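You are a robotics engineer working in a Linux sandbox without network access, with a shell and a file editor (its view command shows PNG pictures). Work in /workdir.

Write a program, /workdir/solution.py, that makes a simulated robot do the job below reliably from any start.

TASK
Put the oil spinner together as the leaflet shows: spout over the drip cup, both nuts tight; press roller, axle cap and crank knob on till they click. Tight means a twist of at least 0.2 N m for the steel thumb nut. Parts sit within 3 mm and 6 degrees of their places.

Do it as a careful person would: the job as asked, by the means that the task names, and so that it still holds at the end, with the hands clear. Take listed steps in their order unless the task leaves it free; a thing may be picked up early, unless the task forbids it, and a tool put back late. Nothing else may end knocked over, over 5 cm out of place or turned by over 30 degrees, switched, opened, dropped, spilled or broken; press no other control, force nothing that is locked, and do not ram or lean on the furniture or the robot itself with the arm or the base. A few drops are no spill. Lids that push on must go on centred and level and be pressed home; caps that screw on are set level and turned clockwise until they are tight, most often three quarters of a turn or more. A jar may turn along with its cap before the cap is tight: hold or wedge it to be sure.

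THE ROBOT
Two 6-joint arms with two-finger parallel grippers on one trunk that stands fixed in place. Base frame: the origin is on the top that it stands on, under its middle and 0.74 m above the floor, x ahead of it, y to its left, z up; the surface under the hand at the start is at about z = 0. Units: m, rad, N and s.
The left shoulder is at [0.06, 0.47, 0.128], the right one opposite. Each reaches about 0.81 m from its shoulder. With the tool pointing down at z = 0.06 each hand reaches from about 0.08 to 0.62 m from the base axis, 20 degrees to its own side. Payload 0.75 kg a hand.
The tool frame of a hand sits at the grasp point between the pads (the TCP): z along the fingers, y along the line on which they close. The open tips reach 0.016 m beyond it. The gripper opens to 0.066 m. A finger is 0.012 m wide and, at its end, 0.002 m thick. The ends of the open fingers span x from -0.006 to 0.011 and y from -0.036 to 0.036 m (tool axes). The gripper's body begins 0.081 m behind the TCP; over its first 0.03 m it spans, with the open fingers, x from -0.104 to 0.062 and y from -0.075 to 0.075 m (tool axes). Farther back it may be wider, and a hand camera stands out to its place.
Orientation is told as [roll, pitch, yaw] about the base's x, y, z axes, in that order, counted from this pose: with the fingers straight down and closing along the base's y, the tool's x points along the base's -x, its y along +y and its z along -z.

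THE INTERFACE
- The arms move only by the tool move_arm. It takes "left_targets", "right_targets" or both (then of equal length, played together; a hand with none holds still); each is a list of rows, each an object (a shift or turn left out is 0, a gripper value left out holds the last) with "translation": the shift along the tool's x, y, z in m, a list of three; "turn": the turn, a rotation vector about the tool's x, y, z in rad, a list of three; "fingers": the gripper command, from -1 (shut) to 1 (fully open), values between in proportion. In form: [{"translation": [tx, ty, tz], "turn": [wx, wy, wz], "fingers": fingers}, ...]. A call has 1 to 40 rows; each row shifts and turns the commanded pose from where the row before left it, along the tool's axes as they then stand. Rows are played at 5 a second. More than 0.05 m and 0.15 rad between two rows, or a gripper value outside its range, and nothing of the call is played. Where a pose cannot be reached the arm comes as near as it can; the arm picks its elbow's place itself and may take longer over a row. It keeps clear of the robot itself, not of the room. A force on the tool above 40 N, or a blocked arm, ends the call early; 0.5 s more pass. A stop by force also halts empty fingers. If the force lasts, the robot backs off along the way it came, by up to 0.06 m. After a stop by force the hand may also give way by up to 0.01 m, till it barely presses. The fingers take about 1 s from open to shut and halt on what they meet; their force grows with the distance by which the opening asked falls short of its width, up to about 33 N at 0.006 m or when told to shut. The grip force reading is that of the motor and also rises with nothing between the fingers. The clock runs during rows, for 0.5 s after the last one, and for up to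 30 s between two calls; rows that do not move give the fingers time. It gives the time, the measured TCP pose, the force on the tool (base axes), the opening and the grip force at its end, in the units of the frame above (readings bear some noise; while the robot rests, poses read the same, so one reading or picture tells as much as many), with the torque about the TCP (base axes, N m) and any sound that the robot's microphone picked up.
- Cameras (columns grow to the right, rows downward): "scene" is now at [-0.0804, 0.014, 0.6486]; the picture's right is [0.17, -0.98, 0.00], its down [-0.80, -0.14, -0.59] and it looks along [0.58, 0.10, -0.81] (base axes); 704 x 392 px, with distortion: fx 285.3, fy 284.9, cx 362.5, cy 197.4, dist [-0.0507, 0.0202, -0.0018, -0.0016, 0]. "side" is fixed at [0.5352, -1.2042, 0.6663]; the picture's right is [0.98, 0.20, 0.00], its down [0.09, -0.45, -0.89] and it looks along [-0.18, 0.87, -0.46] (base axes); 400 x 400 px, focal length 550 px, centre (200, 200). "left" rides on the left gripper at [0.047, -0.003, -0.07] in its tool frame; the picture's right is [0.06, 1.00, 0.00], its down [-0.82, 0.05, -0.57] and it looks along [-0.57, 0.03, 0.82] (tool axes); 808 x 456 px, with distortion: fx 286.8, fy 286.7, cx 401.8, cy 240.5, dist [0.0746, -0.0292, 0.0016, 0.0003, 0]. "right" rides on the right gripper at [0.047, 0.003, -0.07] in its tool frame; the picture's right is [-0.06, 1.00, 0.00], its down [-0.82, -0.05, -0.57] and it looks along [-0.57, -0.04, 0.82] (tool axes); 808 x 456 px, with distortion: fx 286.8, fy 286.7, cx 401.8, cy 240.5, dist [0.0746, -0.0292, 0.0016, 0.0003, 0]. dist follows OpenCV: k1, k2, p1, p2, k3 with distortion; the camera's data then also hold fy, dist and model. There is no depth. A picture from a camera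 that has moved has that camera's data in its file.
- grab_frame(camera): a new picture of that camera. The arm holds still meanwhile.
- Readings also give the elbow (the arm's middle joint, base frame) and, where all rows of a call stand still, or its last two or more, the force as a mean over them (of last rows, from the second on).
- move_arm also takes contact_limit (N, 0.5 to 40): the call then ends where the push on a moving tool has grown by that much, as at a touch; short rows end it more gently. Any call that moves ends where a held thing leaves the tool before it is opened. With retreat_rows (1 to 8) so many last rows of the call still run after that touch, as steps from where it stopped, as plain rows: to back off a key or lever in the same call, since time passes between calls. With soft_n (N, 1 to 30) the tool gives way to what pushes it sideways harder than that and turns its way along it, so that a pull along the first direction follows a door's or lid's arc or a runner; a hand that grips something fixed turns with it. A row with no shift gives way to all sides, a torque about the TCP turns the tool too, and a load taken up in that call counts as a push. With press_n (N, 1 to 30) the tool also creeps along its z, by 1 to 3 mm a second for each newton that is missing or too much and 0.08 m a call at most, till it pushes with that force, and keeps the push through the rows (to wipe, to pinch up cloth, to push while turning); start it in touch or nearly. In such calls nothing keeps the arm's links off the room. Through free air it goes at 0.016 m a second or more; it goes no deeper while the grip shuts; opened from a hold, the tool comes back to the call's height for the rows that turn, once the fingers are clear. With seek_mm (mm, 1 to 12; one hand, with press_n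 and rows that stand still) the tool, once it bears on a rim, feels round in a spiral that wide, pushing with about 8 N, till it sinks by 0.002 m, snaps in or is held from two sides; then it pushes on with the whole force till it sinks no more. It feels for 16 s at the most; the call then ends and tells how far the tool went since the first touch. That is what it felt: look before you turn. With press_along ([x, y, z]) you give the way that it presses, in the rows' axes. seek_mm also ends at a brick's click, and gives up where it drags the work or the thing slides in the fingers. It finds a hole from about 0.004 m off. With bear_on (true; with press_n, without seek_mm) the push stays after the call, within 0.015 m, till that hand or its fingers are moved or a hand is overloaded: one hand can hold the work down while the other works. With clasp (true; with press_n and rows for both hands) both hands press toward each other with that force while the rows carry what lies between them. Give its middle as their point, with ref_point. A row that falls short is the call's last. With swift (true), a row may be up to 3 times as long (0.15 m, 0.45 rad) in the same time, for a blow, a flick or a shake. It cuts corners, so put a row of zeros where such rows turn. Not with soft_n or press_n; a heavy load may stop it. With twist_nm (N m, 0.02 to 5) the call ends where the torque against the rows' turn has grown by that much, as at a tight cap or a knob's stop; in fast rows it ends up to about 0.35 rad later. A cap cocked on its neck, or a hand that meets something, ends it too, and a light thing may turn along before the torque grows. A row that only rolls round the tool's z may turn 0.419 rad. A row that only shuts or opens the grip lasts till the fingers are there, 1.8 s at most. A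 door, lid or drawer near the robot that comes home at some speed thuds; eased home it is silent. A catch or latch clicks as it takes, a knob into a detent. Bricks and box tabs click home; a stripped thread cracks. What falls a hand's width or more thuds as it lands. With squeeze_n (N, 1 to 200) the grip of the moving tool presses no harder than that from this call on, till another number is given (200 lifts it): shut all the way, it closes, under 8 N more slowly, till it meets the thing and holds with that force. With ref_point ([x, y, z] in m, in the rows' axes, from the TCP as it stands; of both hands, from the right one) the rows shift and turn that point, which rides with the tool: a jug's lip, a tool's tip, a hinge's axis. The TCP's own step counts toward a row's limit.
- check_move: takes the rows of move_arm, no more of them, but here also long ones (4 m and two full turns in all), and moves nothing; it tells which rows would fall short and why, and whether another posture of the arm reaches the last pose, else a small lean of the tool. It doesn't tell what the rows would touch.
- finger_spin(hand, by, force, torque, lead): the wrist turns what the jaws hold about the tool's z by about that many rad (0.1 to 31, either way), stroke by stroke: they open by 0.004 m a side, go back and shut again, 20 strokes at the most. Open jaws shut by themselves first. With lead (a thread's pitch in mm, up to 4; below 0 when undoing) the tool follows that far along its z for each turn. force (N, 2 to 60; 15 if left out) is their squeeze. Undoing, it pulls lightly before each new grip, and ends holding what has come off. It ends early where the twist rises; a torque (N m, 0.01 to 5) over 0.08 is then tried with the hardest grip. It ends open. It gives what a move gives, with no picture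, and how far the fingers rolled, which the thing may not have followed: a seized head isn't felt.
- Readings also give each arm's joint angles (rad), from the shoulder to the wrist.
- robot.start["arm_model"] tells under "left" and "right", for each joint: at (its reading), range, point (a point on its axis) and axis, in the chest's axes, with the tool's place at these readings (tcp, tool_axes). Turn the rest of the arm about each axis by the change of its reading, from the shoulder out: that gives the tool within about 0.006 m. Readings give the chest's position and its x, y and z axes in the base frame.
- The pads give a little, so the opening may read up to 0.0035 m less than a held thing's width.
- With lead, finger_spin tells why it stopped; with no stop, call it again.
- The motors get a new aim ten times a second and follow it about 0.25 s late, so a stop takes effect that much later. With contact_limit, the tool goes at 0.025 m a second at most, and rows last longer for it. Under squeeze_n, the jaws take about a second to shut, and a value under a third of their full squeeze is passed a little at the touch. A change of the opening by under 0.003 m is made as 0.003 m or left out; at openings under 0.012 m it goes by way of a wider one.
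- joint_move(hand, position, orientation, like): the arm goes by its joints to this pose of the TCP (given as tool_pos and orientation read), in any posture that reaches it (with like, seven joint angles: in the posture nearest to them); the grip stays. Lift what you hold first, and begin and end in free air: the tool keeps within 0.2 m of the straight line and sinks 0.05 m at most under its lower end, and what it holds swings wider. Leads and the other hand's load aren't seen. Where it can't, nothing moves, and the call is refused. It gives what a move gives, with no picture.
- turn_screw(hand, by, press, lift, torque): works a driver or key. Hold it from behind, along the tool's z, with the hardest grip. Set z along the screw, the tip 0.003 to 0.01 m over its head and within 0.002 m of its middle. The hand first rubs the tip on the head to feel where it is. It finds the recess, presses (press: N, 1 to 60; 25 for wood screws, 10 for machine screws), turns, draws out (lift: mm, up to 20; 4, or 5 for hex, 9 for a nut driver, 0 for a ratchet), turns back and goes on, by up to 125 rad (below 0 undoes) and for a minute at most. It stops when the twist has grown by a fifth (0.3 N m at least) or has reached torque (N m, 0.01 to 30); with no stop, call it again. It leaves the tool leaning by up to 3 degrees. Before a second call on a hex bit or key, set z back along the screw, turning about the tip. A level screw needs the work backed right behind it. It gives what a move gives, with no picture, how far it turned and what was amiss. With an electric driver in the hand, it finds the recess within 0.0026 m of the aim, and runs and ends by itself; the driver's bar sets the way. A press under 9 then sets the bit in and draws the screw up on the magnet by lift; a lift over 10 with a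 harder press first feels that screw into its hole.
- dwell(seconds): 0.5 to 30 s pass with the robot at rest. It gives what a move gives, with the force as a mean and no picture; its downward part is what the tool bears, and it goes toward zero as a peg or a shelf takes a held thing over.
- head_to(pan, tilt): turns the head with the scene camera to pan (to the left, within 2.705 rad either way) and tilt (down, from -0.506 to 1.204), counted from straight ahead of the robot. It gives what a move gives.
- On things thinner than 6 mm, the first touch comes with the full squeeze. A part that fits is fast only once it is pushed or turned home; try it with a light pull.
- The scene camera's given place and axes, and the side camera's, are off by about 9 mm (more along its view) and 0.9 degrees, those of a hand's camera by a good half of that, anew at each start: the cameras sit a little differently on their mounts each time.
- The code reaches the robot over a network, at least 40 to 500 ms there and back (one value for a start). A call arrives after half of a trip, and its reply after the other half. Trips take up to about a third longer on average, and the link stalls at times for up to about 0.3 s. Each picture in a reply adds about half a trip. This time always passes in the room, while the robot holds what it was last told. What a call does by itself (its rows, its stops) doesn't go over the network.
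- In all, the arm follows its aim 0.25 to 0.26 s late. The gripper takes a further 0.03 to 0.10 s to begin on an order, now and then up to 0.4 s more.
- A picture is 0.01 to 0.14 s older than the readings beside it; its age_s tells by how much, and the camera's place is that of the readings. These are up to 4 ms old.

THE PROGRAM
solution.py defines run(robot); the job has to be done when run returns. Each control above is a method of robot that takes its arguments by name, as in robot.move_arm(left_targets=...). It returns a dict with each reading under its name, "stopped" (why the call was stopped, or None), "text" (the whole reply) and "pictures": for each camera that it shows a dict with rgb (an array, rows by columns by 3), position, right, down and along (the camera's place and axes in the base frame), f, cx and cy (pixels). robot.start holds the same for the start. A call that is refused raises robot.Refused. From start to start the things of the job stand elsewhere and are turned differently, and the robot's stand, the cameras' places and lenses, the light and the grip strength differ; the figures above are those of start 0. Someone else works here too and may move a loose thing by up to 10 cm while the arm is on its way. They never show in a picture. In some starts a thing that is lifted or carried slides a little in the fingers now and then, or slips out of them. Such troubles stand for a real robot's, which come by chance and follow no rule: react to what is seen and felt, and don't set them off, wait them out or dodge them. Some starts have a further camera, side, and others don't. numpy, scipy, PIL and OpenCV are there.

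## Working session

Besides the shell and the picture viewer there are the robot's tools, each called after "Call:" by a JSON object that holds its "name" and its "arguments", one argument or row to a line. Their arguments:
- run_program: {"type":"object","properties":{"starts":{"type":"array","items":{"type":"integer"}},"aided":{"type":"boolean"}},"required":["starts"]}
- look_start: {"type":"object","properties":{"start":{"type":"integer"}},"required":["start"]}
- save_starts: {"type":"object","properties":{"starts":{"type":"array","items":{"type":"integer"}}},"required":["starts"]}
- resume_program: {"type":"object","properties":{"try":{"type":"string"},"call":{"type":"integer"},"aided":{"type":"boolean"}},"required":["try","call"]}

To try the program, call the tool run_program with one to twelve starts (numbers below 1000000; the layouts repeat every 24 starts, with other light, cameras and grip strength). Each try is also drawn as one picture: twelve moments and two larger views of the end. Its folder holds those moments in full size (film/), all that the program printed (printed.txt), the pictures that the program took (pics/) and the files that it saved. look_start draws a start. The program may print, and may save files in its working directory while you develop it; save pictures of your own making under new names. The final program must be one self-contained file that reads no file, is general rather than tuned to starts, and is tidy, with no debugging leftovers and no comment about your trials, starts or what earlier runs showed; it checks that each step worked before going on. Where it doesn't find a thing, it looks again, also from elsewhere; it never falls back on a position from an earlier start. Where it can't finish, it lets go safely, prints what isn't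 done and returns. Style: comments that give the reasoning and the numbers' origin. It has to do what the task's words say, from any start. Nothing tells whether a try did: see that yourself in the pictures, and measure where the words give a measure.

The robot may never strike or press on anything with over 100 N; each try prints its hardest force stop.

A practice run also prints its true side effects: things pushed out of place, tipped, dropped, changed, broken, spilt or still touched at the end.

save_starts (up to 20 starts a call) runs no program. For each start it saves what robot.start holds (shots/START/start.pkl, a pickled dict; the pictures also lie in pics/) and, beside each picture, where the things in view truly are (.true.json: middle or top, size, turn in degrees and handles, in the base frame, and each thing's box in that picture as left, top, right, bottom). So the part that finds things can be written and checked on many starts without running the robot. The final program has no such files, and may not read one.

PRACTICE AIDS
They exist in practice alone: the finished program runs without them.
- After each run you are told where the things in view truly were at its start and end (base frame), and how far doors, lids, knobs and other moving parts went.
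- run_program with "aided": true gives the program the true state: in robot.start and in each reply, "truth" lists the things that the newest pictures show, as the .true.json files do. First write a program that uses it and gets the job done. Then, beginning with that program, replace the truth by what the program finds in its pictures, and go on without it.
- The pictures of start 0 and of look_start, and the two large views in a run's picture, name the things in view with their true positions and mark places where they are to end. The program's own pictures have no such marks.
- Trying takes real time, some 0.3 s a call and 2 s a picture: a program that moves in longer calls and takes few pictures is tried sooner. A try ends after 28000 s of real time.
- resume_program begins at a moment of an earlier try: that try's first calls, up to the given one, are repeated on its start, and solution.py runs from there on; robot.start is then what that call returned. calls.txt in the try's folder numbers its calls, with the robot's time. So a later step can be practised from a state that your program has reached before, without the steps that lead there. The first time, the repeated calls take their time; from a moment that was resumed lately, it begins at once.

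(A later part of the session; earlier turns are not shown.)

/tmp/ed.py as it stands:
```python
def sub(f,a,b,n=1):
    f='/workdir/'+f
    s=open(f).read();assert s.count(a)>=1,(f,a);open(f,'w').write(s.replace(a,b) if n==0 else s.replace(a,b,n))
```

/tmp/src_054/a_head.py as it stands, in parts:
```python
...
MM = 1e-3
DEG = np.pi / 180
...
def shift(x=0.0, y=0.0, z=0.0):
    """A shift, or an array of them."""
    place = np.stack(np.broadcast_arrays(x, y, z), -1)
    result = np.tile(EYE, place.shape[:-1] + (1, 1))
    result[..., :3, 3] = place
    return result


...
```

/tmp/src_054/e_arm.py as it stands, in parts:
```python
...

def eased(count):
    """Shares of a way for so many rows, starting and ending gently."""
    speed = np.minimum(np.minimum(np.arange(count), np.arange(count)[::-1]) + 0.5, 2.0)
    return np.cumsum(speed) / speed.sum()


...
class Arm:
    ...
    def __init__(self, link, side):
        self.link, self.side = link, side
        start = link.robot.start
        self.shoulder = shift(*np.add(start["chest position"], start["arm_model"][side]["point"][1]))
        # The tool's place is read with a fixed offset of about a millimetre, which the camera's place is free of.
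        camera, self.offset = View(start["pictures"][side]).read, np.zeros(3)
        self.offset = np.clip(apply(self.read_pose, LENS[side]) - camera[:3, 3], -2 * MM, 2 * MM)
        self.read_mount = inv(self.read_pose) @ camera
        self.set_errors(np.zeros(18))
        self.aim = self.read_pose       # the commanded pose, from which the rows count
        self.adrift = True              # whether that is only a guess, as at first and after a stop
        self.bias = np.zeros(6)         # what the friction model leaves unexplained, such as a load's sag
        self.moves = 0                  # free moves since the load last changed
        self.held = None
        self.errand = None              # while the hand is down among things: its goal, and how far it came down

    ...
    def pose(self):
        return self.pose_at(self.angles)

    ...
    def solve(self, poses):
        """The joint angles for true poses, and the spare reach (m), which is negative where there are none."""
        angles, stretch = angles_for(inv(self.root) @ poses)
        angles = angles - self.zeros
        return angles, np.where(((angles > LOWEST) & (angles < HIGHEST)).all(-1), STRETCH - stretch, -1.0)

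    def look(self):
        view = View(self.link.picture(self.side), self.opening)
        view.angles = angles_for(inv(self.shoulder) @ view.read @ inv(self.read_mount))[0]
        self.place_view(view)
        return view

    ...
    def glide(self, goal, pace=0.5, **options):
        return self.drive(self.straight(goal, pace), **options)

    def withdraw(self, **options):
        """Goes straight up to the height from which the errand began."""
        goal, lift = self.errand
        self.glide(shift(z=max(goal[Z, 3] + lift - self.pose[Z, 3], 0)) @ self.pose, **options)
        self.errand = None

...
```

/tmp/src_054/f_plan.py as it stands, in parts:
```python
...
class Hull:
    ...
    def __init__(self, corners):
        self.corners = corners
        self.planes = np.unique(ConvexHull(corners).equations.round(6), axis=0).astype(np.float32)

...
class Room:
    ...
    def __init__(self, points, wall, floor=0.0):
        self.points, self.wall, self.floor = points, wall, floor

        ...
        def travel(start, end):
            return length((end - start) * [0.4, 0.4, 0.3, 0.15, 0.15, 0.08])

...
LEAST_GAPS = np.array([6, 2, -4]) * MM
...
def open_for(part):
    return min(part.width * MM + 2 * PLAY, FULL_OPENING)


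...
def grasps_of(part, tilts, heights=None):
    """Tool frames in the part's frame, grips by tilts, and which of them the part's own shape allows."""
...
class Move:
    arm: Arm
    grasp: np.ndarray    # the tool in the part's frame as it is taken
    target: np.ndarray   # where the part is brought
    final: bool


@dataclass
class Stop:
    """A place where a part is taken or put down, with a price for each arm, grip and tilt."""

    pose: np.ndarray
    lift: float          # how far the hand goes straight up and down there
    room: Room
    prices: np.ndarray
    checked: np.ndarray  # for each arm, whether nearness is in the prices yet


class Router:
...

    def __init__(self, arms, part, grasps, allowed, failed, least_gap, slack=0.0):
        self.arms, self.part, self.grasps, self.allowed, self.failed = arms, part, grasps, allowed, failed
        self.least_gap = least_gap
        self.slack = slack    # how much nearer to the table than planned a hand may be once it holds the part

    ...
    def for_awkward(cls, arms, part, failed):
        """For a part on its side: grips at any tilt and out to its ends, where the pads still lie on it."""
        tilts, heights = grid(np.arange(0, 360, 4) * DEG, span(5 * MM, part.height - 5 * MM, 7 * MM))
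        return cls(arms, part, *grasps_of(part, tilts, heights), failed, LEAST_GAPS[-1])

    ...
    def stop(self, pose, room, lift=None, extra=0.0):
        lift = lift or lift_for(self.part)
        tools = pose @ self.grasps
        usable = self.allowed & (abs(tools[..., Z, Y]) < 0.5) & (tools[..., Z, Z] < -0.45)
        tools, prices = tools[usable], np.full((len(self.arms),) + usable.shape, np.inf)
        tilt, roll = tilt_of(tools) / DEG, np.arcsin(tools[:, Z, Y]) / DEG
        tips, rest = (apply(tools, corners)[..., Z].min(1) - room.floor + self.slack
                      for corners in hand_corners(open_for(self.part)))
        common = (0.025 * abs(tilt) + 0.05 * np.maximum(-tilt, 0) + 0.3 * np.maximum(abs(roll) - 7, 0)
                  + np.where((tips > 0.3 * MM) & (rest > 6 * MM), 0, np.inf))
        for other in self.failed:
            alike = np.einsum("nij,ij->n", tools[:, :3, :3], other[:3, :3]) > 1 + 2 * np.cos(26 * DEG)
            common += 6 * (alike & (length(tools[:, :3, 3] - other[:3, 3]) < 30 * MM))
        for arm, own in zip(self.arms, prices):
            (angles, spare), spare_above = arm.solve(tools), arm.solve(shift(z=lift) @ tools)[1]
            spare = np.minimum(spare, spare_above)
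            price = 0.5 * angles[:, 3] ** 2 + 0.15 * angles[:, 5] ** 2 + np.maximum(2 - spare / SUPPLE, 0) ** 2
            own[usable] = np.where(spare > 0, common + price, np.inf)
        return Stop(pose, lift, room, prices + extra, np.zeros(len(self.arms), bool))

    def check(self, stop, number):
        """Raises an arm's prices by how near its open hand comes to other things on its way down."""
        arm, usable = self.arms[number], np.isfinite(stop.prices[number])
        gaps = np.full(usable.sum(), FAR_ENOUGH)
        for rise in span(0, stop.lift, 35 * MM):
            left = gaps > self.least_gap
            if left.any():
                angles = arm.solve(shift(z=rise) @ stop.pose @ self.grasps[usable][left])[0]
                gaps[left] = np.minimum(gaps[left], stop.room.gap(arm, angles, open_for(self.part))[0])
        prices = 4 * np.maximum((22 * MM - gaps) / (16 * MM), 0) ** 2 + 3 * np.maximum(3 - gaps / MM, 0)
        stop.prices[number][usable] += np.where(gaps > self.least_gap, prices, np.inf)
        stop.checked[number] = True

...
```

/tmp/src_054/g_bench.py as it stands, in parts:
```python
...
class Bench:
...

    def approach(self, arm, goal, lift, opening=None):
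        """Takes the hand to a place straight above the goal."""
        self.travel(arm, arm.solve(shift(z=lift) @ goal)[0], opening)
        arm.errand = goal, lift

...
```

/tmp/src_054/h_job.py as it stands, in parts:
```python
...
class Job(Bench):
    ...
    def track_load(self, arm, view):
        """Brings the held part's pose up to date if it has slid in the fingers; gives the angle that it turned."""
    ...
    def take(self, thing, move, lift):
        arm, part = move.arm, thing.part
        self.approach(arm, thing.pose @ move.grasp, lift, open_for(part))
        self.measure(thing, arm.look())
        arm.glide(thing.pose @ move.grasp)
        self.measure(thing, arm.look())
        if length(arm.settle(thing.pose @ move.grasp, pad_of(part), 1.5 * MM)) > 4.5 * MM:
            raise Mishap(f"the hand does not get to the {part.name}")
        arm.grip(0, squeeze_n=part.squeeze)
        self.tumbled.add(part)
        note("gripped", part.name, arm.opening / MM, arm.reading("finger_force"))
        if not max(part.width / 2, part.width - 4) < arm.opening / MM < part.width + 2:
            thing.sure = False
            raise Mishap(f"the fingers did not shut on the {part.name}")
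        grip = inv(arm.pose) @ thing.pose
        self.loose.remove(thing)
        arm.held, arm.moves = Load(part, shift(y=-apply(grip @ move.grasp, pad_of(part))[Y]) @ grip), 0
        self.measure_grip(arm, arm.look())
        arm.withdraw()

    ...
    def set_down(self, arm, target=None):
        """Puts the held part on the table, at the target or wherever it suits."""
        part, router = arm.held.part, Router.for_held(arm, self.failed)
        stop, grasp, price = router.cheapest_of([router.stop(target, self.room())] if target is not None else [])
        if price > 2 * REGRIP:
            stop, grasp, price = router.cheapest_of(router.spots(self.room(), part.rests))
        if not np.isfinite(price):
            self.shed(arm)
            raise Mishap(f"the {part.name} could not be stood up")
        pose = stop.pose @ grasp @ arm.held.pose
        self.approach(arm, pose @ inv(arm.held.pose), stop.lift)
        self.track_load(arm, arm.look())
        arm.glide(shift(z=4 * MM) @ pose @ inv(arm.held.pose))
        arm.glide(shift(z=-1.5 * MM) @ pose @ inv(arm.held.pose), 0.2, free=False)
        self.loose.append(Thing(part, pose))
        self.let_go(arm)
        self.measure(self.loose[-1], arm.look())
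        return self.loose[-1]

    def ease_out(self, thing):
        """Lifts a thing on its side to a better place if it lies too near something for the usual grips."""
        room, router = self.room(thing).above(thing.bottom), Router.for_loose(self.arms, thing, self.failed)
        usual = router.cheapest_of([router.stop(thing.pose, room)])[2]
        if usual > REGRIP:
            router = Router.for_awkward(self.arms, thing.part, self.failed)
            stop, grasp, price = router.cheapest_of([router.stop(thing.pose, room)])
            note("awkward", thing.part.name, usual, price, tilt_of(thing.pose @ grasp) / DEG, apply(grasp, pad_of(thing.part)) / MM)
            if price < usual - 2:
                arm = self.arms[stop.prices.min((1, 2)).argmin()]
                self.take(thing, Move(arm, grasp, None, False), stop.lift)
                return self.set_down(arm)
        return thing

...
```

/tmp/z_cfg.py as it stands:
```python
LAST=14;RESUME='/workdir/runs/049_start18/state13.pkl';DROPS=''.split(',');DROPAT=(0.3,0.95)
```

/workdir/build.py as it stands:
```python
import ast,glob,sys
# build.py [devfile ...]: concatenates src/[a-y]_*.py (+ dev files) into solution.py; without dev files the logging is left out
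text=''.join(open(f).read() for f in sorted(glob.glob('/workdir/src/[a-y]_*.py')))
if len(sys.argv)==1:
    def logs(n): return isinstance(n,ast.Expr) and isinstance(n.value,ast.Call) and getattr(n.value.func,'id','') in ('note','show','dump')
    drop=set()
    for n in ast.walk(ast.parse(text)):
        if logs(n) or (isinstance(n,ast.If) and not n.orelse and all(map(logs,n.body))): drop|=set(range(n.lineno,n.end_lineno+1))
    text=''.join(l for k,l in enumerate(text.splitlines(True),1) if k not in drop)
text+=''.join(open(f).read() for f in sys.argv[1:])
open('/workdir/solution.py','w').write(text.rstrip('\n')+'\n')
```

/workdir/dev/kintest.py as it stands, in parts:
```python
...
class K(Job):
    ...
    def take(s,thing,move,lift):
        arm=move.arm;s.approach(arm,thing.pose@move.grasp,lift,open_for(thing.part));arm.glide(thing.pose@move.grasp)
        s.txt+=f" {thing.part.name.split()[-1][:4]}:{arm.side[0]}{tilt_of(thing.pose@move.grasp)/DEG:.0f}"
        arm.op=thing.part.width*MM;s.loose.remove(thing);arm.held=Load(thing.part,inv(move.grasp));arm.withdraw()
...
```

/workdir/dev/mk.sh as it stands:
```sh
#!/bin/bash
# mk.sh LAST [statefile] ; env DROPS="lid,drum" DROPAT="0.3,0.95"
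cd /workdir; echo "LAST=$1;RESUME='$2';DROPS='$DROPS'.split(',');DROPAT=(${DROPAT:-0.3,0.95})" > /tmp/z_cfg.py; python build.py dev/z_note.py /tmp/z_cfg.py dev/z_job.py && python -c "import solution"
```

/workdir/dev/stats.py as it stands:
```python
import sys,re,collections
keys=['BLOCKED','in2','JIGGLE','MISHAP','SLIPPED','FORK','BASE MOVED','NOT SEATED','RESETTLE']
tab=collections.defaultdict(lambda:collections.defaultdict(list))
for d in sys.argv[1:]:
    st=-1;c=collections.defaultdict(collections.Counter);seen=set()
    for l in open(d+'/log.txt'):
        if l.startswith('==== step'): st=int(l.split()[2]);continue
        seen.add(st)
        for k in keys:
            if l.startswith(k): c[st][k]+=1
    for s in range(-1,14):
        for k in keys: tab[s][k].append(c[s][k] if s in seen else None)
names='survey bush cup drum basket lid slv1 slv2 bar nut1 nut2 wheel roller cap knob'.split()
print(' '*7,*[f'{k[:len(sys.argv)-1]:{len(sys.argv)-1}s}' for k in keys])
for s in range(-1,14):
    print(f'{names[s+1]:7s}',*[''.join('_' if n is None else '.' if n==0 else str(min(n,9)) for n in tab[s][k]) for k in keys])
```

```bash
cd /workdir; cat > /tmp/e1.py <<'EOF'
import sys
sys.path.insert(0,'/tmp')
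from ed import sub
sub('src/e_arm.py','''def eased(count):''','''def raised(tools, rise, slanted=False):
    """Tool frames that are higher by rise: straight above, or drawn back along their fingers."""
    return tools @ shift(z=rise / tools[..., Z, Z]) if slanted else shift(z=rise) @ tools


def eased(count):''')
sub('src/e_arm.py','''# while the hand is down among things: its goal, and how far it came down''','''# while the hand is down among things: its goal, and how it came down''')
sub('src/e_arm.py','''        """Goes straight up to the height from which the errand began."""
        goal, lift = self.errand
        self.glide(shift(z=max(goal[Z, 3] + lift - self.pose[Z, 3], 0)) @ self.pose, **options)''','''        """Goes back up to the height from which the errand began."""
        goal, lift, slanted = self.errand
        self.glide(raised(self.pose, max(goal[Z, 3] + lift - self.pose[Z, 3], 0), slanted), **options)''')
sub('src/g_bench.py','''    def approach(self, arm, goal, lift, opening=None):
        """Takes the hand to a place straight above the goal."""
        self.travel(arm, arm.solve(shift(z=lift) @ goal)[0], opening)
        arm.errand = goal, lift''','''    def approach(self, arm, goal, lift, opening=None, slanted=False):
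        """Takes the hand to a place above the goal."""
        self.travel(arm, arm.solve(raised(goal, lift, slanted))[0], opening)
        arm.errand = goal, lift, slanted''')
sub('src/f_plan.py','''    target: np.ndarray   # where the part is brought
    final: bool
''','''    target: np.ndarray   # where the part is brought
    final: bool
    slanted: bool = False
''')
sub('src/f_plan.py','''    def __init__(self, arms, part, grasps, allowed, failed, least_gap, slack=0.0):''','''    def __init__(self, arms, part, grasps, allowed, failed, least_gap, slack=0.0, slanted=False):''')
sub('src/f_plan.py','''        self.least_gap = least_gap
''','''        self.least_gap, self.slanted = least_gap, slanted
''')
sub('src/f_plan.py','''        """For a part on its side: grips at any tilt and out to its ends, where the pads still lie on it."""''','''        """For a part on its side: grips at any tilt and out to its ends, with the way in along the fingers."""''')
sub('src/f_plan.py','''*grasps_of(part, tilts, heights), failed, LEAST_GAPS[-1])''','''*grasps_of(part, tilts, heights), failed, LEAST_GAPS[-1], slanted=True)''')
sub('src/f_plan.py','''arm.solve(shift(z=lift) @ tools)[1]''','''arm.solve(raised(tools, lift, self.slanted))[1]''')
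sub('src/f_plan.py','''arm.solve(shift(z=rise) @ stop.pose @ self.grasps[usable][left])[0]''','''arm.solve(raised(stop.pose @ self.grasps[usable][left], rise, self.slanted))[0]''')
sub('src/f_plan.py','''# how far the hand goes straight up and down there''','''# how far the hand goes up and down there''')
sub('src/h_job.py','''self.approach(arm, thing.pose @ move.grasp, lift, open_for(part))''','''self.approach(arm, thing.pose @ move.grasp, lift, open_for(part), move.slanted)''')
sub('src/h_job.py','''Move(arm, grasp, None, False), stop.lift)''','''Move(arm, grasp, None, final=False, slanted=True), stop.lift)''')
sub('src/h_job.py','''        self.track_load(arm, arm.look())
        arm.glide(shift(z=4 * MM)''','''        if self.track_load(arm, arm.look()) > 2 * DEG:    # the hand has to lean otherwise, and may then meet the table
            return self.set_down(arm, pose)
        arm.glide(shift(z=4 * MM)''')
EOF
python /tmp/e1.py; sed -i 's/s.approach(arm,thing.pose@move.grasp,lift,open_for(thing.part))/s.approach(arm,thing.pose@move.grasp,lift,open_for(thing.part),move.slanted)/' dev/kintest.py; cat dev/kintest.py | head -70; dev/mk.sh 14 /workdir/runs/049_start18/state13.pkl
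```

```text
"""Kinematic dry run of the planning (no vision): python dev/kintest.py seed0 seed1"""
import sys,time,pickle,json,glob,os
sys.path.insert(0,'/workdir');os.chdir('/tmp')
import solution as S
from solution import *
exec(open('/workdir/dev/plantest.py').read().split('class R:')[0].split('from solution import *')[1])
class R:
    Refused=Exception
    def __init__(s,k): s.start=pickle.load(open(f'/workdir/shots/{k}/start.pkl','rb'))
class KArm(Arm):
    q=None;op=FULL_OPENING
    @property
    def angles(s): return s.q
    @property
    def opening(s): return s.op
    def drive(s,path,free=True,opening=None,**k):
        path=np.atleast_2d(path);s.q=path[-1]
        if opening is not None: s.op=opening
        return {'stopped':None}
    def grip(s,opening,**k): s.op=opening
    def take_aim(s): s.adrift=False
    def look(s): return None
class K(Job):
    def __init__(s,r):
        super().__init__(r)
        for a in s.arms: a.__class__=KArm;a.q=s.home(a);a.adrift=False
        s.txt=''
    def measure(s,*a): pass
    def measure_grip(s,*a): pass
    def track_load(s,*a): return 0
    def inspect(s,t): s.look_closely(t,t.part.mark,t.part.turns,s.around(t));t.oriented=True
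    def measure_wheel(s): pass
    def follow_base(s):
        for arm in s.arms: s.look_at(arm, apply(s.base, (0, -0.04, 0)), 0.23)
    def take(s,thing,move,lift):
        arm=move.arm;s.approach(arm,thing.pose@move.grasp,lift,open_for(thing.part),move.slanted);arm.glide(thing.pose@move.grasp)
        s.txt+=f" {thing.part.name.split()[-1][:4]}:{arm.side[0]}{tilt_of(thing.pose@move.grasp)/DEG:.0f}"
        arm.op=thing.part.width*MM;s.loose.remove(thing);arm.held=Load(thing.part,inv(move.grasp));arm.withdraw()
    def mount(s,arm,step,heading):
        t=s.base@s.seat_of(step)@spin(Z,heading)@inv(arm.held.pose);s.approach(arm,t,step.lift);arm.glide(t)
    def tighten(s,step,arm=None,tilt=0):
        hi,lo=free_arc(arm,s.room(s.fitted[-1]),s.base@s.seat_of(step),wrench_at(tilt))
        if hi-lo<0.65: s.txt+=' NOARC'
        arm.glide(s.base@s.seat_of(step)@spin(Z,(hi+lo)/2)@wrench_at(tilt));s.let_go(arm);s.follow_base()
    def check(s,step,view=None):
        if step.part is DRUM: s.look_closely(Thing(DRUM,s.base@s.fitted[-1].pose),DRUM.mark,EYE[None],s.around(s.fitted[-1]))
    def search(s,parts): pass
def scatter(seed):
    g=np.random.default_rng(seed)
    yaw=g.normal(-88,4) if g.random()<0.6 else g.uniform(-180,180)
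    lx=g.choice([0.63,0.63,0.63,0.58,0.53]);c=np.array([g.uniform(0.23,lx-0.23),g.uniform(-0.05,0.07),0])
    ts=[dict(name='spinner base',centre=c,yaw=yaw),dict(name='leaflet',centre=[lx,g.choice([-0.01,-0.01,-0.11]),0],yaw=-90)]
    base,leaf,_=layout(ts)
    clouds=[apply(base,BASE.cloud),apply(leaf@SHEET.pose,SHEET.surface(0.01)),ROBOT.surface(0.012)];things=[]
    for n in ['spinner drum','spinner lid','spinner basket','bridge bar','hand wheel','crank knob','drip cup','bearing bush']+['spacer sleeve','steel thumb nut']*2+['drive roller','axle cap']:
        left=n.startswith(('spinner','crank'));tree=cKDTree(np.vstack(clouds)[:,:2])
        while True:
            p=np.array([g.uniform(0,lx),g.uniform(0.06,0.55) if left else g.uniform(-0.52,0.08),0])
            if not 0.17<np.hypot(p[0]-0.06,abs(p[1]*left or min(p[1],0))-0.47+0*p[1])<0.6 or np.hypot(p[0]-0.06,p[1]-(0.47 if left else -0.47))>0.7: continue
            t=layout([dict(name=n,centre=p,yaw=g.uniform(-180,180))])[2][0];cl=apply(t.pose,t.part.body.cloud)
            if tree.query(cl[:,:2])[0].min()>0.022 and cl[:,0].max()<lx+0.08: break
        clouds.append(cl);things.append(t)
    return base,leaf,things
if __name__=='__main__':
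  for s in range(int(sys.argv[1]),int(sys.argv[2])):
    b=K(R(s%24));b.base,b.leaflet,b.loose=layout(truths(s)) if s<24 else scatter(s);b.head=EYE;t0=time.time()
    def nt(*a):
        if a[0]=='MISHAP': b.txt+=f' <<{a[1]}{a[2]}>>'
        if a[0]=='GROWN': b.txt+=f' (GROWN {a[1:]})'
        if a[0]=="awkward": b.txt+=f" (awk {a[2]:.1f} {a[3]:.1f} {a[4]:.0f} {a[5][2]:.0f})"
```

Call:
{"name": "resume_program", "arguments": {
  "try": "049_start18",
  "call": 612,
  "aided": true
}}

```text
start 18: the program ran to its end; ended at 1394 s after 68 calls; force stops 0; side effects: none; picture: runs/055_start18/film.png
truly, at the start (base frame, m): spinner base middle [0.284, 0.05, 0.084], turned -90.0 degrees; drip cup middle [0.389, -0.44, 0.014], turned -60.0 degrees; bearing bush middle [0.268, -0.334, 0.005], turned 95.0 degrees; spinner drum middle [0.484, 0.417, 0.04], turned -177.0 degrees; spinner basket middle [0.2, 0.293, 0.048], turned 178.0 degrees; spinner lid middle [0.295, 0.445, 0.011], turned -90.0 degrees; spacer sleeve middle [0.228, -0.149, 0.02], turned 89.0 degrees; spacer sleeve middle [0.101, -0.17, 0.02], turned -145.0 degrees; bridge bar middle [0.472, -0.336, 0.021], turned 173.0 degrees; hand wheel middle [0.31, -0.172, 0.013], turned -162.0 degrees; steel thumb nut middle [0.003, -0.111, 0.007], turned 0.0 degrees; steel thumb nut middle [0.015, -0.308, 0.007], turned -170.0 degrees; drive roller middle [0.428, -0.028, 0.009], turned -93.0 degrees; axle cap middle [0.134, -0.349, 0.007], turned 44.0 degrees; crank knob middle [0.107, 0.362, 0.009], turned 66.0 degrees; oil spinner leaflet middle [0.555, 0.023, 0.133], turned -90.0 degrees
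truly, at the end (base frame, m): spinner base middle [0.285, 0.05, 0.084], turned -90.0 degrees; drip cup middle [0.218, 0.05, 0.028], turned -60.0 degrees; spinner drum middle [0.312, 0.05, 0.09], turned -89.0 degrees; spinner basket middle [0.325, 0.051, 0.124], turned 161.0 degrees; spinner lid middle [0.326, 0.05, 0.135], turned -124.0 degrees; spacer sleeve middle [0.325, 0.162, 0.128], turned 105.0 degrees; spacer sleeve middle [0.325, -0.062, 0.128], turned 168.0 degrees; bridge bar middle [0.326, 0.051, 0.168], turned -90.0 degrees; hand wheel middle [0.326, 0.0, 0.17], turned -87.0 degrees; steel thumb nut middle [0.325, 0.162, 0.165], turned -147.0 degrees; steel thumb nut middle [0.326, -0.062, 0.165], turned -92.0 degrees; drive roller middle [0.325, 0.051, 0.168], turned 41.0 degrees; axle cap middle [0.326, 0.0, 0.187], turned -91.0 degrees; crank knob middle [0.328, -0.029, 0.187], turned -74.0 degrees
```

```bash
cd /workdir; cat runs/055_start18/log.txt | grep -v "^ *\[v0" | grep -v "^ *rest" | sed 's/ B \[[^]]*\] [-0-9.]* / /; s/  */ /g; s/\[ /[/g' | cut -c1-200 | head -50
```

```text
/workdir/runs/049_start18/state13.pkl
==== step 13 call 613 time 1264.10 cpu 1.10
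orient hand wheel [0.79] -0.28
wheel True [-0. 0. -0.29 0.31 0.07 -0.95]
measure crank knob 0.91 [-0.22 -1.32 -0.03]
 hole [1. 0.]
orient crank knob [1.] 0.00
awkward crank knob inf 5.15 34.00 [0. 0. 5.]
measure crank knob 0.92 [-0.76 0.15 -0.01]
 hole [1. 0.]
 >> 621 move_arm left hand out of reach, approached as far as the arm can: row 5 (row 5: the arm would meet the robot's body; short by 0.005 m and 0.0 rad)
measure crank knob 0.82 [0.13 -0.39 -0.08]
 hole [1. 0.]
 >> 623 move_arm left hand out of reach, approached as far as the arm can: row 1 (row 1: the arm would meet the robot's body; short by 0.008 m and 0.035 rad)
 >> 624 move_arm left hand out of reach, approached as far as the arm can: row 1 (row 1: the arm would meet the robot's body; short by 0.007 m and 0.035 rad)
 >> 625 move_arm left hand out of reach, approached as far as the arm can: row 1 (row 1: the arm would meet the robot's body; short by 0.005 m and 0.017 rad)
 >> 626 move_arm left hand out of reach, approached as far as the arm can: row 1 (row 1: the arm would meet the robot's body; short by 0.006 m and 0.017 rad)
 settle 4 [-0.12 0.3 -0.53 -1.9 1.61 -2.34] [-89.69 -81.26 134.27 11.65 69.72 -165.06] [-0.33 1.3 -0.32 -0.84 -0.27 -0.7 ] [-2.2, 0.9, 4.0]
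 >> 627 move_arm left hand out of reach, approached as far as the arm can: row 1 (row 1: the arm would meet the robot's body; short by 0.006 m and 0.017 rad)
 settle 5 [-0.12 0.3 -0.53 -2. 1.51 -2.34] [-89.67 -81.27 134.29 11.66 69.71 -165.04] [-0.33 1.3 -0.32 -0.98 -0.32 -0.72] [-0.6, 2.0, 4.1]
 >> 628 move_arm left hand out of reach, approached as far as the arm can: row 1 (row 1: the arm would meet the robot's body; short by 0.006 m and 0.017 rad)
 settle 6 [-0.12 0.3 -0.53 -2. 1.41 -2.34] [-89.67 -81.29 134.31 11.66 69.71 -165.04] [-0.34 1.3 -0.32 -1.12 -0.38 -0.73] [-1.1, 1.8, 3.7]
gripped crank knob 15.90 32.70
 T [-311. -217. 10.] tilt 90 yaw 68.00 [-0.002, 0.023] inhand err [-0.98 0.31 1.12]
grip crank knob 0.69 75 [-0.03 -0.1 -0.26 -0.88 0.42 -0.39] free 0.93 [-0.45 1.14 -0.68 0.77 -0.43 -1.79]
 T [199. -120. 63.] tilt 91 yaw -58.00 [0.051, 0.076] inhand err [-0.46 0.95 -0.02]
slip? crank knob 0.93 0.53 [0.04 0.01 0.05 -0.23 -0.04 0.74] 15.90 votes 73 0 0 0
measure crank knob 0.81 [-0. -2.32 -0.04]
 hole [1. 0.]
chain crank knob 5.69 [('right', np.int64(11))]
move crank knob right True -35.00
measure crank knob 0.81 [-0.88 0.68 -0.02]
 hole [0. 0.]
measure crank knob 0.64 [-0.1 0.15 0.04]
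 hole [0. 0.]
gripped crank knob 16.50 33.40
 T [204. -120. 9.] tilt 90 yaw -59.00 [-0.003, 0.022] inhand err [1.59 -0.42 0.03]
grip crank knob 0.74 123 [0.01 -0.02 -0.04 -0.38 0.09 0.15] free 0.77 [0.03 -0.38 -0.05 0. -0.01 0.15]
 T [81. 3. 220.] tilt 0 yaw 26.00 [0.202, 0.238] inhand err [0.96 0.83 1.06]
slip? crank knob 0.76 0.46 [-0.02 -0.29 0.09 0.12 0.1 -0.55] 16.50 votes 120 0 0 0
base 0.00 0 [0. 0. 0. 0.] 0.00
 drift 0.65 285 [0.23 0.11 -0.66]
 off [-0.08 0.21 -0.49 -0.7 -2.61 32.35]
 T [81. 3. 220.] tilt 0 yaw 26.00 [0.202, 0.238] inhand err [0.96 0.83 1.06]
spot 0.65 0.65
 T [80. 1. 208.] tilt 0 yaw 26.00 [0.19, 0.227] inhand err [1.24 0.7 0.1 ]
slip? crank knob 0.72 0.48 [-0.02 -0.39 0.09 0.21 0.11 -0.68] 16.50 votes 120 0 0 0
base 0.00 0 [0. 0. 0. 0.] 0.00
 drift 0.69 294 [0.38 -0.25 -0.7 ]
 off [-0.03 0.17 -0.48 0.48 -0.43 21.04]
```

```bash
cd /workdir
dev/mk.sh 14
```

```text
(no output)
```

Call:
{"name": "run_program", "arguments": {
  "starts": [42,66,90,65,67,68],
  "aided": true
}}

```text
start 42: the program ran to its end; ended at 1071 s after 569 calls; force stops 0; side effects: none; picture: runs/056_start42/film.png
truly, at the start (base frame, m): spinner base middle [0.284, 0.05, 0.084], turned -90.0 degrees; drip cup middle [0.389, -0.44, 0.014], turned -60.0 degrees; bearing bush middle [0.268, -0.334, 0.005], turned 95.0 degrees; spinner drum middle [0.484, 0.417, 0.04], turned -177.0 degrees; spinner basket middle [0.2, 0.293, 0.048], turned 178.0 degrees; spinner lid middle [0.295, 0.445, 0.011], turned -90.0 degrees; spacer sleeve middle [0.228, -0.149, 0.02], turned 89.0 degrees; spacer sleeve middle [0.102, -0.17, 0.02], turned -145.0 degrees; bridge bar middle [0.472, -0.335, 0.021], turned 173.0 degrees; hand wheel middle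 [0.31, -0.172, 0.013], turned -162.0 degrees; steel thumb nut middle [0.003, -0.111, 0.007], turned 0.0 degrees; steel thumb nut middle [0.015, -0.308, 0.007], turned -170.0 degrees; drive roller middle [0.428, -0.028, 0.009], turned -93.0 degrees; axle cap middle [0.134, -0.349, 0.007], turned 44.0 degrees; crank knob middle [0.107, 0.362, 0.009], turned 66.0 degrees; oil spinner leaflet middle [0.555, 0.023, 0.133], turned -90.0 degrees
truly, at the end (base frame, m): spinner base middle [0.284, 0.05, 0.084], turned -90.0 degrees; drip cup middle [0.218, 0.049, 0.028], turned -60.0 degrees; spinner drum middle [0.312, 0.05, 0.09], turned -91.0 degrees; spinner basket middle [0.325, 0.05, 0.124], turned 159.0 degrees; spinner lid middle [0.326, 0.05, 0.135], turned -120.0 degrees; spacer sleeve middle [0.324, 0.162, 0.128], turned 119.0 degrees; spacer sleeve middle [0.325, -0.062, 0.128], turned 169.0 degrees; bridge bar middle [0.325, 0.051, 0.168], turned -90.0 degrees; hand wheel middle [0.325, -0.001, 0.17], turned -89.0 degrees; steel thumb nut middle [0.325, 0.162, 0.165], turned -154.0 degrees; steel thumb nut middle [0.325, -0.062, 0.165], turned -102.0 degrees; drive roller middle [0.325, 0.05, 0.168], turned -103.0 degrees; axle cap middle [0.325, -0.001, 0.187], turned -165.0 degrees; crank knob middle [0.325, -0.03, 0.187], turned -60.0 degrees

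start 66: the program ran to its end; ended at 1104 s after 576 calls; force stops 0; side effects: none; picture: runs/056_start66/film.png
truly, at the start (base frame, m): spinner base middle [0.284, 0.05, 0.084], turned -90.0 degrees; drip cup middle [0.389, -0.44, 0.014], turned -60.0 degrees; bearing bush middle [0.268, -0.334, 0.005], turned 95.0 degrees; spinner drum middle [0.484, 0.417, 0.04], turned -177.0 degrees; spinner basket middle [0.2, 0.293, 0.048], turned 178.0 degrees; spinner lid middle [0.295, 0.445, 0.011], turned -90.0 degrees; spacer sleeve middle [0.228, -0.149, 0.02], turned 89.0 degrees; spacer sleeve middle [0.102, -0.17, 0.02], turned -145.0 degrees; bridge bar middle [0.472, -0.335, 0.021], turned 173.0 degrees; hand wheel middle [0.31, -0.172, 0.013], turned -162.0 degrees; steel thumb nut middle [0.003, -0.111, 0.007], turned 0.0 degrees; steel thumb nut middle [0.015, -0.308, 0.007], turned -170.0 degrees; drive roller middle [0.428, -0.028, 0.009], turned -93.0 degrees; axle cap middle [0.134, -0.349, 0.007], turned 44.0 degrees; crank knob middle [0.107, 0.362, 0.009], turned 66.0 degrees; oil spinner leaflet middle [0.555, 0.023, 0.133], turned -90.0 degrees
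truly, at the end (base frame, m): spinner base middle [0.284, 0.05, 0.084], turned -90.0 degrees; drip cup middle [0.217, 0.049, 0.028], turned -60.0 degrees; bearing bush middle [0.325, 0.049, 0.071], turned 140.0 degrees; spinner drum middle [0.313, 0.049, 0.09], turned -90.0 degrees; spinner basket middle [0.325, 0.05, 0.124], turned 162.0 degrees; spinner lid middle [0.326, 0.049, 0.135], turned -120.0 degrees; spacer sleeve middle [0.325, 0.162, 0.128], turned 118.0 degrees; spacer sleeve middle [0.325, -0.063, 0.128], turned 169.0 degrees; bridge bar middle [0.325, 0.05, 0.168], turned -90.0 degrees; hand wheel middle [0.325, -0.002, 0.17], turned -92.0 degrees; steel thumb nut middle [0.325, 0.161, 0.165], turned -151.0 degrees; steel thumb nut middle [0.325, -0.063, 0.165], turned -92.0 degrees; drive roller middle [0.325, 0.05, 0.168], turned -139.0 degrees; axle cap middle [0.325, -0.001, 0.187], turned -166.0 degrees; crank knob middle [0.324, -0.031, 0.187], turned -95.0 degrees
Trouble: the hand does not get to the crank knob.

start 90: the program ran to its end; ended at 2574 s after 1295 calls; force stops 0; side effects: none; picture: runs/056_start90/film.png
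truly, at the start (base frame, m): spinner base middle [0.284, 0.05, 0.084], turned -90.0 degrees; drip cup middle [0.389, -0.44, 0.014], turned -60.0 degrees; bearing bush middle [0.268, -0.334, 0.005], turned 95.0 degrees; spinner drum middle [0.484, 0.417, 0.04], turned -177.0 degrees; spinner basket middle [0.2, 0.293, 0.048], turned 178.0 degrees; spinner lid middle [0.295, 0.445, 0.011], turned -90.0 degrees; spacer sleeve middle [0.228, -0.149, 0.02], turned 89.0 degrees; spacer sleeve middle [0.102, -0.17, 0.02], turned -145.0 degrees; bridge bar middle [0.472, -0.335, 0.021], turned 173.0 degrees; hand wheel middle [0.31, -0.172, 0.013], turned -162.0 degrees; steel thumb nut middle [0.003, -0.111, 0.007], turned 0.0 degrees; steel thumb nut middle [0.015, -0.308, 0.007], turned -170.0 degrees; drive roller middle [0.428, -0.028, 0.009], turned -93.0 degrees; axle cap middle [0.134, -0.349, 0.007], turned 44.0 degrees; crank knob middle [0.107, 0.362, 0.009], turned 66.0 degrees; oil spinner leaflet middle [0.555, 0.023, 0.133], turned -90.0 degrees
truly, at the end (base frame, m): spinner base middle [0.284, 0.05, 0.084], turned -90.0 degrees; drip cup middle [0.217, 0.049, 0.028], turned -60.0 degrees; spinner drum middle [0.313, 0.05, 0.09], turned -90.0 degrees; spinner basket middle [0.325, 0.051, 0.124], turned 160.0 degrees; spinner lid middle [0.326, 0.05, 0.135], turned -119.0 degrees; spacer sleeve middle [0.324, 0.163, 0.128], turned 117.0 degrees; spacer sleeve middle [0.326, -0.061, 0.128], turned 169.0 degrees; bridge bar middle [0.325, 0.051, 0.168], turned -90.0 degrees; hand wheel middle [0.325, -0.001, 0.17], turned -90.0 degrees; steel thumb nut middle [0.325, 0.163, 0.165], turned -151.0 degrees; steel thumb nut middle [0.326, -0.061, 0.165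], turned -89.0 degrees; drive roller middle [0.326, 0.051, 0.168], turned -139.0 degrees; axle cap middle [0.325, 0.0, 0.187], turned -151.0 degrees; crank knob middle [0.111, 0.419, 0.009], turned -14.0 degrees; oil spinner leaflet middle [0.555, 0.023, 0.133], turned -90.0 degrees
Trouble: the crank knob is no longer where it was.
Trouble: the crank knob is nowhere to be seen.
Trouble: the crank knob is nowhere to be seen.
Trouble: the crank knob is nowhere to be seen.
Trouble: the crank knob is nowhere to be seen.
Trouble: the crank knob is nowhere to be seen.
Trouble: the crank knob is nowhere to be seen.
Trouble: the crank knob is nowhere to be seen.
Trouble: the crank knob is nowhere to be seen.
Trouble: the crank knob is nowhere to be seen.
Trouble: the crank knob is nowhere to be seen.
Trouble: the crank knob is nowhere to be seen.
Traceback (most recent call last):
  File "solution.py", line 2727, in run
    assert b.persist(b.do,STEPS[k])
           ~~~~~~~~~^^^^^^^^^^^^^^^
AssertionError

start 65: the program ran to its end; ended at 1210 s after 673 calls; force stops 0; side effects: none; picture: runs/056_start65/film.png
truly, at the start (base frame, m): spinner base middle [0.312, 0.053, 0.084], turned -82.0 degrees; drip cup middle [0.318, -0.383, 0.014], turned -113.0 degrees; bearing bush middle [0.341, -0.297, 0.005], turned -1.0 degrees; spinner drum middle [0.558, 0.359, 0.04], turned 171.0 degrees; spinner basket middle [0.209, 0.313, 0.048], turned -54.0 degrees; spinner lid middle [0.229, 0.534, 0.011], turned 39.0 degrees; spacer sleeve middle [0.169, -0.138, 0.02], turned 122.0 degrees; spacer sleeve middle [0.206, -0.32, 0.02], turned 143.0 degrees; bridge bar middle [0.475, -0.278, 0.021], turned -91.0 degrees; hand wheel middle [0.254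, -0.163, 0.013], turned 141.0 degrees; steel thumb nut middle [0.487, 0.014, 0.007], turned -37.0 degrees; steel thumb nut middle [0.048, -0.116, 0.007], turned 62.0 degrees; drive roller middle [0.413, -0.196, 0.009], turned -22.0 degrees; axle cap middle [0.061, -0.319, 0.007], turned -127.0 degrees; crank knob middle [0.328, 0.276, 0.009], turned -142.0 degrees; oil spinner leaflet middle [0.631, -0.038, 0.133], turned -90.0 degrees
truly, at the end (base frame, m): spinner base middle [0.312, 0.053, 0.084], turned -82.0 degrees; drip cup middle [0.247, 0.044, 0.028], turned -122.0 degrees; bearing bush middle [0.353, 0.058, 0.071], turned -176.0 degrees; spinner drum middle [0.341, 0.057, 0.09], turned -81.0 degrees; spinner basket middle [0.353, 0.058, 0.124], turned -63.0 degrees; spinner lid middle [0.354, 0.059, 0.135], turned -16.0 degrees; spacer sleeve middle [0.337, 0.169, 0.128], turned 144.0 degrees; spacer sleeve middle [0.368, -0.052, 0.128], turned 165.0 degrees; bridge bar middle [0.353, 0.06, 0.168], turned -83.0 degrees; hand wheel middle [0.359, 0.008, 0.17], turned -83.0 degrees; steel thumb nut middle [0.338, 0.17, 0.165], turned 48.0 degrees; steel thumb nut middle [0.368, -0.052, 0.165], turned -68.0 degrees; drive roller middle [0.353, 0.058, 0.168], turned -60.0 degrees; axle cap middle [0.359, 0.008, 0.187], turned -15.0 degrees; crank knob middle [0.363, -0.021, 0.187], turned -69.0 degrees
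Trouble: the lid has turned in the fingers.
Trouble: the bridge bar does not go all the way down.

start 67: the program ran to its end; ended at 1221 s after 608 calls; force stops 0; side effects: none; picture: runs/056_start67/film.png
truly, at the start (base frame, m): spinner base middle [0.388, 0.061, 0.084], turned -85.0 degrees; drip cup middle [0.4, -0.345, 0.014], turned 146.0 degrees; bearing bush middle [0.379, -0.255, 0.005], turned 105.0 degrees; spinner drum middle [0.543, 0.367, 0.04], turned -94.0 degrees; spinner basket middle [0.29, 0.275, 0.048], turned -90.0 degrees; spinner lid middle [0.242, 0.45, 0.011], turned 146.0 degrees; spacer sleeve middle [0.316, -0.465, 0.02], turned 25.0 degrees; spacer sleeve middle [0.302, -0.172, 0.02], turned 125.0 degrees; bridge bar middle [0.485, -0.25, 0.021], turned -92.0 degrees; hand wheel middle [0.393, -0.161, 0.013], turned 73.0 degrees; steel thumb nut middle [0.6, -0.253, 0.007], turned 179.0 degrees; steel thumb nut middle [0.205, -0.188, 0.007], turned -149.0 degrees; drive roller middle [0.224, -0.318, 0.009], turned 41.0 degrees; axle cap middle [0.252, -0.46, 0.007], turned 106.0 degrees; crank knob middle [0.377, 0.398, 0.009], turned -92.0 degrees; oil spinner leaflet middle [0.634, -0.01, 0.133], turned -90.0 degrees
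truly, at the end (base frame, m): spinner base middle [0.388, 0.058, 0.084], turned -87.0 degrees; drip cup middle [0.321, 0.056, 0.028], turned 164.0 degrees; bearing bush middle [0.429, 0.06, 0.071], turned -88.0 degrees; spinner drum middle [0.417, 0.06, 0.09], turned -86.0 degrees; spinner basket middle [0.429, 0.06, 0.124], turned -102.0 degrees; spinner lid middle [0.43, 0.06, 0.135], turned -166.0 degrees; spacer sleeve middle [0.434, -0.052, 0.128], turned 57.0 degrees; spacer sleeve middle [0.424, 0.172, 0.128], turned 157.0 degrees; bridge bar middle [0.429, 0.061, 0.168], turned -87.0 degrees; hand wheel middle [0.432, 0.01, 0.17], turned -88.0 degrees; steel thumb nut middle [0.434, -0.052, 0.165], turned -156.0 degrees; steel thumb nut middle [0.424, 0.172, 0.165], turned 34.0 degrees; drive roller middle [0.429, 0.06, 0.168], turned -92.0 degrees; axle cap middle [0.432, 0.009, 0.187], turned -102.0 degrees; crank knob middle [0.433, -0.019, 0.187], turned 92.0 degrees

start 68: the program ran to its end; ended at 1024 s after 539 calls; force stops 0; side effects: none; picture: runs/056_start68/film.png
truly, at the start (base frame, m): spinner base middle [0.332, -0.038, 0.084], turned -86.0 degrees; drip cup middle [0.085, -0.13, 0.014], turned -2.0 degrees; bearing bush middle [0.302, -0.426, 0.005], turned -175.0 degrees; spinner drum middle [0.532, 0.214, 0.04], turned -66.0 degrees; spinner basket middle [0.189, 0.198, 0.048], turned -37.0 degrees; spinner lid middle [0.268, 0.407, 0.011], turned -133.0 degrees; spacer sleeve middle [0.285, -0.212, 0.02], turned 132.0 degrees; spacer sleeve middle [0.378, -0.273, 0.02], turned 96.0 degrees; bridge bar middle [0.387, -0.521, 0.021], turned -9.0 degrees; hand wheel middle [0.474, -0.244, 0.013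], turned 13.0 degrees; steel thumb nut middle [0.417, -0.427, 0.007], turned -147.0 degrees; steel thumb nut middle [0.484, -0.402, 0.007], turned 106.0 degrees; drive roller middle [0.23, -0.253, 0.009], turned 94.0 degrees; axle cap middle [0.363, -0.342, 0.007], turned 25.0 degrees; crank knob middle [0.371, 0.191, 0.009], turned -91.0 degrees; oil spinner leaflet middle [0.634, -0.11, 0.133], turned -90.0 degrees
truly, at the end (base frame, m): spinner base middle [0.332, -0.037, 0.084], turned -86.0 degrees; drip cup middle [0.264, -0.042, 0.028], turned -88.0 degrees; bearing bush middle [0.373, -0.035, 0.071], turned -126.0 degrees; spinner drum middle [0.361, -0.036, 0.09], turned -86.0 degrees; spinner basket middle [0.372, -0.035, 0.124], turned -32.0 degrees; spinner lid middle [0.373, -0.035, 0.135], turned -114.0 degrees; spacer sleeve middle [0.365, 0.077, 0.128], turned 32.0 degrees; spacer sleeve middle [0.38, -0.146, 0.128], turned 101.0 degrees; bridge bar middle [0.373, -0.035, 0.168], turned -86.0 degrees; hand wheel middle [0.376, -0.086, 0.17], turned -86.0 degrees; steel thumb nut middle [0.38, -0.146, 0.165], turned 18.0 degrees; steel thumb nut middle [0.365, 0.077, 0.165], turned -5.0 degrees; drive roller middle [0.372, -0.035, 0.168], turned 144.0 degrees; axle cap middle [0.376, -0.086, 0.187], turned 60.0 degrees; crank knob middle [0.378, -0.115, 0.187], turned -101.0 degrees
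```

```bash
cd /workdir; awk '/==== step/{p=($3==13)} p' runs/056_start90/log.txt | grep -v "^ *rest" | sed 's/ B \[[^]]*\] [-0-9.]* / /; s/  */ /g; s/\[ /[/g' | cut -c1-200 | head -50; grep -n "==== step" runs/056_start90/log.txt; ls runs/056_start90 | tail -30; python dev/stats.py runs/056_start* | cut -c1-200 | head -40
```

```text
==== step 13 call 568 time 1019.00 cpu 100.64
orient hand wheel [0.79] 0.34
wheel True [0. 0. -0.62 0.34 -0.75 -0.51]
measure crank knob 0.82 [0.2 0.4 -0.02]
 [v0573_090]
 hole [1. 0.]
orient crank knob [1.] 0.00
awkward crank knob inf 5.53 34.00 [0. 0. 5.]
measure crank knob 0.05 [-8.25 0.66 -0. ]
 [v0575_091]
MISHAP the crank knob is no longer where it was 
spot 0.69 0.69
base 0.61 455 [0.01 0.15 -0.03 -0.35] 0.16
orient hand wheel [0.7] 0.40
wheel True [0. 0. -0.12 -0.06 -0.2 -0.44]
MISHAP the crank knob is nowhere to be seen 
spot 0.69 0.69
base 0.67 448 [0.05 0.2 0.03 -0.27] 0.24
dumped hunt 652
 TRUE crank knob [111. 419. 9.] tilt 90 [-0.002, 0.02]
orient hand wheel [0.73] 0.40
wheel True [0. 0. -0. 0.25 -0.3 -0.67]
MISHAP the crank knob is nowhere to be seen 
spot 0.69 0.69
base 0.68 436 [-0.04 -0.08 -0.04 -0.39] 0.15
dumped hunt 718
 TRUE crank knob [111. 419. 9.] tilt 90 [-0.002, 0.02]
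orient hand wheel [0.74] 0.44
wheel True [-0. 0. -0.07 0.39 -0.26 -0.7 ]
MISHAP the crank knob is nowhere to be seen 
spot 0.69 0.69
base 0.66 444 [0.02 0.55 0.06 -0.24] 0.56
dumped hunt 785
 TRUE crank knob [111. 419. 9.] tilt 90 [-0.002, 0.02]
orient hand wheel [0.75] 0.28
wheel True [-0. -0. 0.5 0.28 -0.32 -0.7 ]
MISHAP the crank knob is nowhere to be seen 
spot 0.70 0.70
base 0.62 445 [-0.04 0.05 0.07 -0.49] 0.15
dumped hunt 852
 TRUE crank knob [111. 419. 9.] tilt 90 [-0.002, 0.02]
orient hand wheel [0.76] 0.30
wheel True [0. -0. 0.1 0.08 -0.28 -0.8 ]
MISHAP the crank knob is nowhere to be seen 
spot 0.70 0.70
base 0.63 452 [0.05 0.1 0.07 -0.39] 0.20
dumped hunt 918
 TRUE crank knob [111. 419. 9.] tilt 90 [-0.002, 0.02]
orient hand wheel [0.68] 0.31
wheel True [0. -0. -0.07 0.09 -0.36 -0.67]
91:==== step 0 call 126 time 273.20 cpu 56.51
132:==== step 1 call 149 time 306.50 cpu 58.47
162:==== step 2 call 167 time 334.80 cpu 61.00
202:==== step 3 call 197 time 381.40 cpu 66.88
236:==== step 4 call 215 time 408.50 cpu 70.94
269:==== step 5 call 235 time 435.90 cpu 72.98
302:==== step 6 call 255 time 462.70 cpu 74.85
339:==== step 7 call 275 time 490.70 cpu 76.47
377:==== step 8 call 298 time 523.40 cpu 78.86
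450:==== step 9 call 386 time 720.40 cpu 84.80
522:==== step 10 call 477 time 888.10 cpu 88.35
555:==== step 11 call 496 time 915.10 cpu 91.33
627:==== step 12 call 538 time 971.80 cpu 96.84
671:==== step 13 call 568 time 1019.00 cpu 100.64
v0324_062.jpg
v0388_063.jpg
v0390_064.jpg
v0393_065.jpg
v0396_066.jpg
v0398_067.jpg
v0479_068.jpg
v0481_069.jpg
v0484_070.jpg
v0487_071.jpg
v0490_072.jpg
v0496_073.jpg
v0499_074.jpg
v0501_075.jpg
v0503_076.jpg
v0506_077.jpg
v0509_078.jpg
v0514_079.jpg
v0522_080.jpg
v0528_081.jpg
v0538_082.jpg
v0541_083.jpg
v0543_084.jpg
v0545_085.jpg
v0548_086.jpg
v0552_087.jpg
v0555_088.jpg
v0568_089.jpg
v0573_090.jpg
v0575_091.jpg
        BLOCKE in2    JIGGLE MISHAP SLIPPE FORK   BASE M NOT SE RESETT
survey  ...... ...... ...... ...... ...... ...... ...... ...... ......
bush    ...1.1 ...1.. ...... ...... ...... ...... ...... ...... ......
cup     ...... ...... ...... ...... ...... ...... ...... ...... ......
drum    ...... ...... ...... ...... 11111. ...... ...... ...... ....1.
basket  ....1. ..1... ...... ...... ...... ...... ...... ...... ......
lid     ...... ...... ...... .1.... .1.... ...... ...... ...... ......
slv1    .1.... ...... ...1.. ...... ...... ...... ...... ...... ......
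slv2    ...... .1.... ...... ...... ...... ...... ...... ...... ......
bar     ...... .11..1 2922.2 .1.... .1...1 ...... ...... ...... ...1..
nut1    ...... ...... ...... ...... ...... ...... ..1.1. ...... ......
nut2    ...... ...... ...... ...... ...... ...... .121.1 ...... .1....
wheel   ...... 1..... ...... ...... ...... ...... ...... ...... ......
roller  1....3 2....1 8..... ...... ...... ...... ...... ...... ......
cap     ...... .1.1.. ...... ...... ...... ...... ...... ...... ......
knob    ....1. ...... ...... ..1..9 ...... ...... ...... ...... 1.....
```

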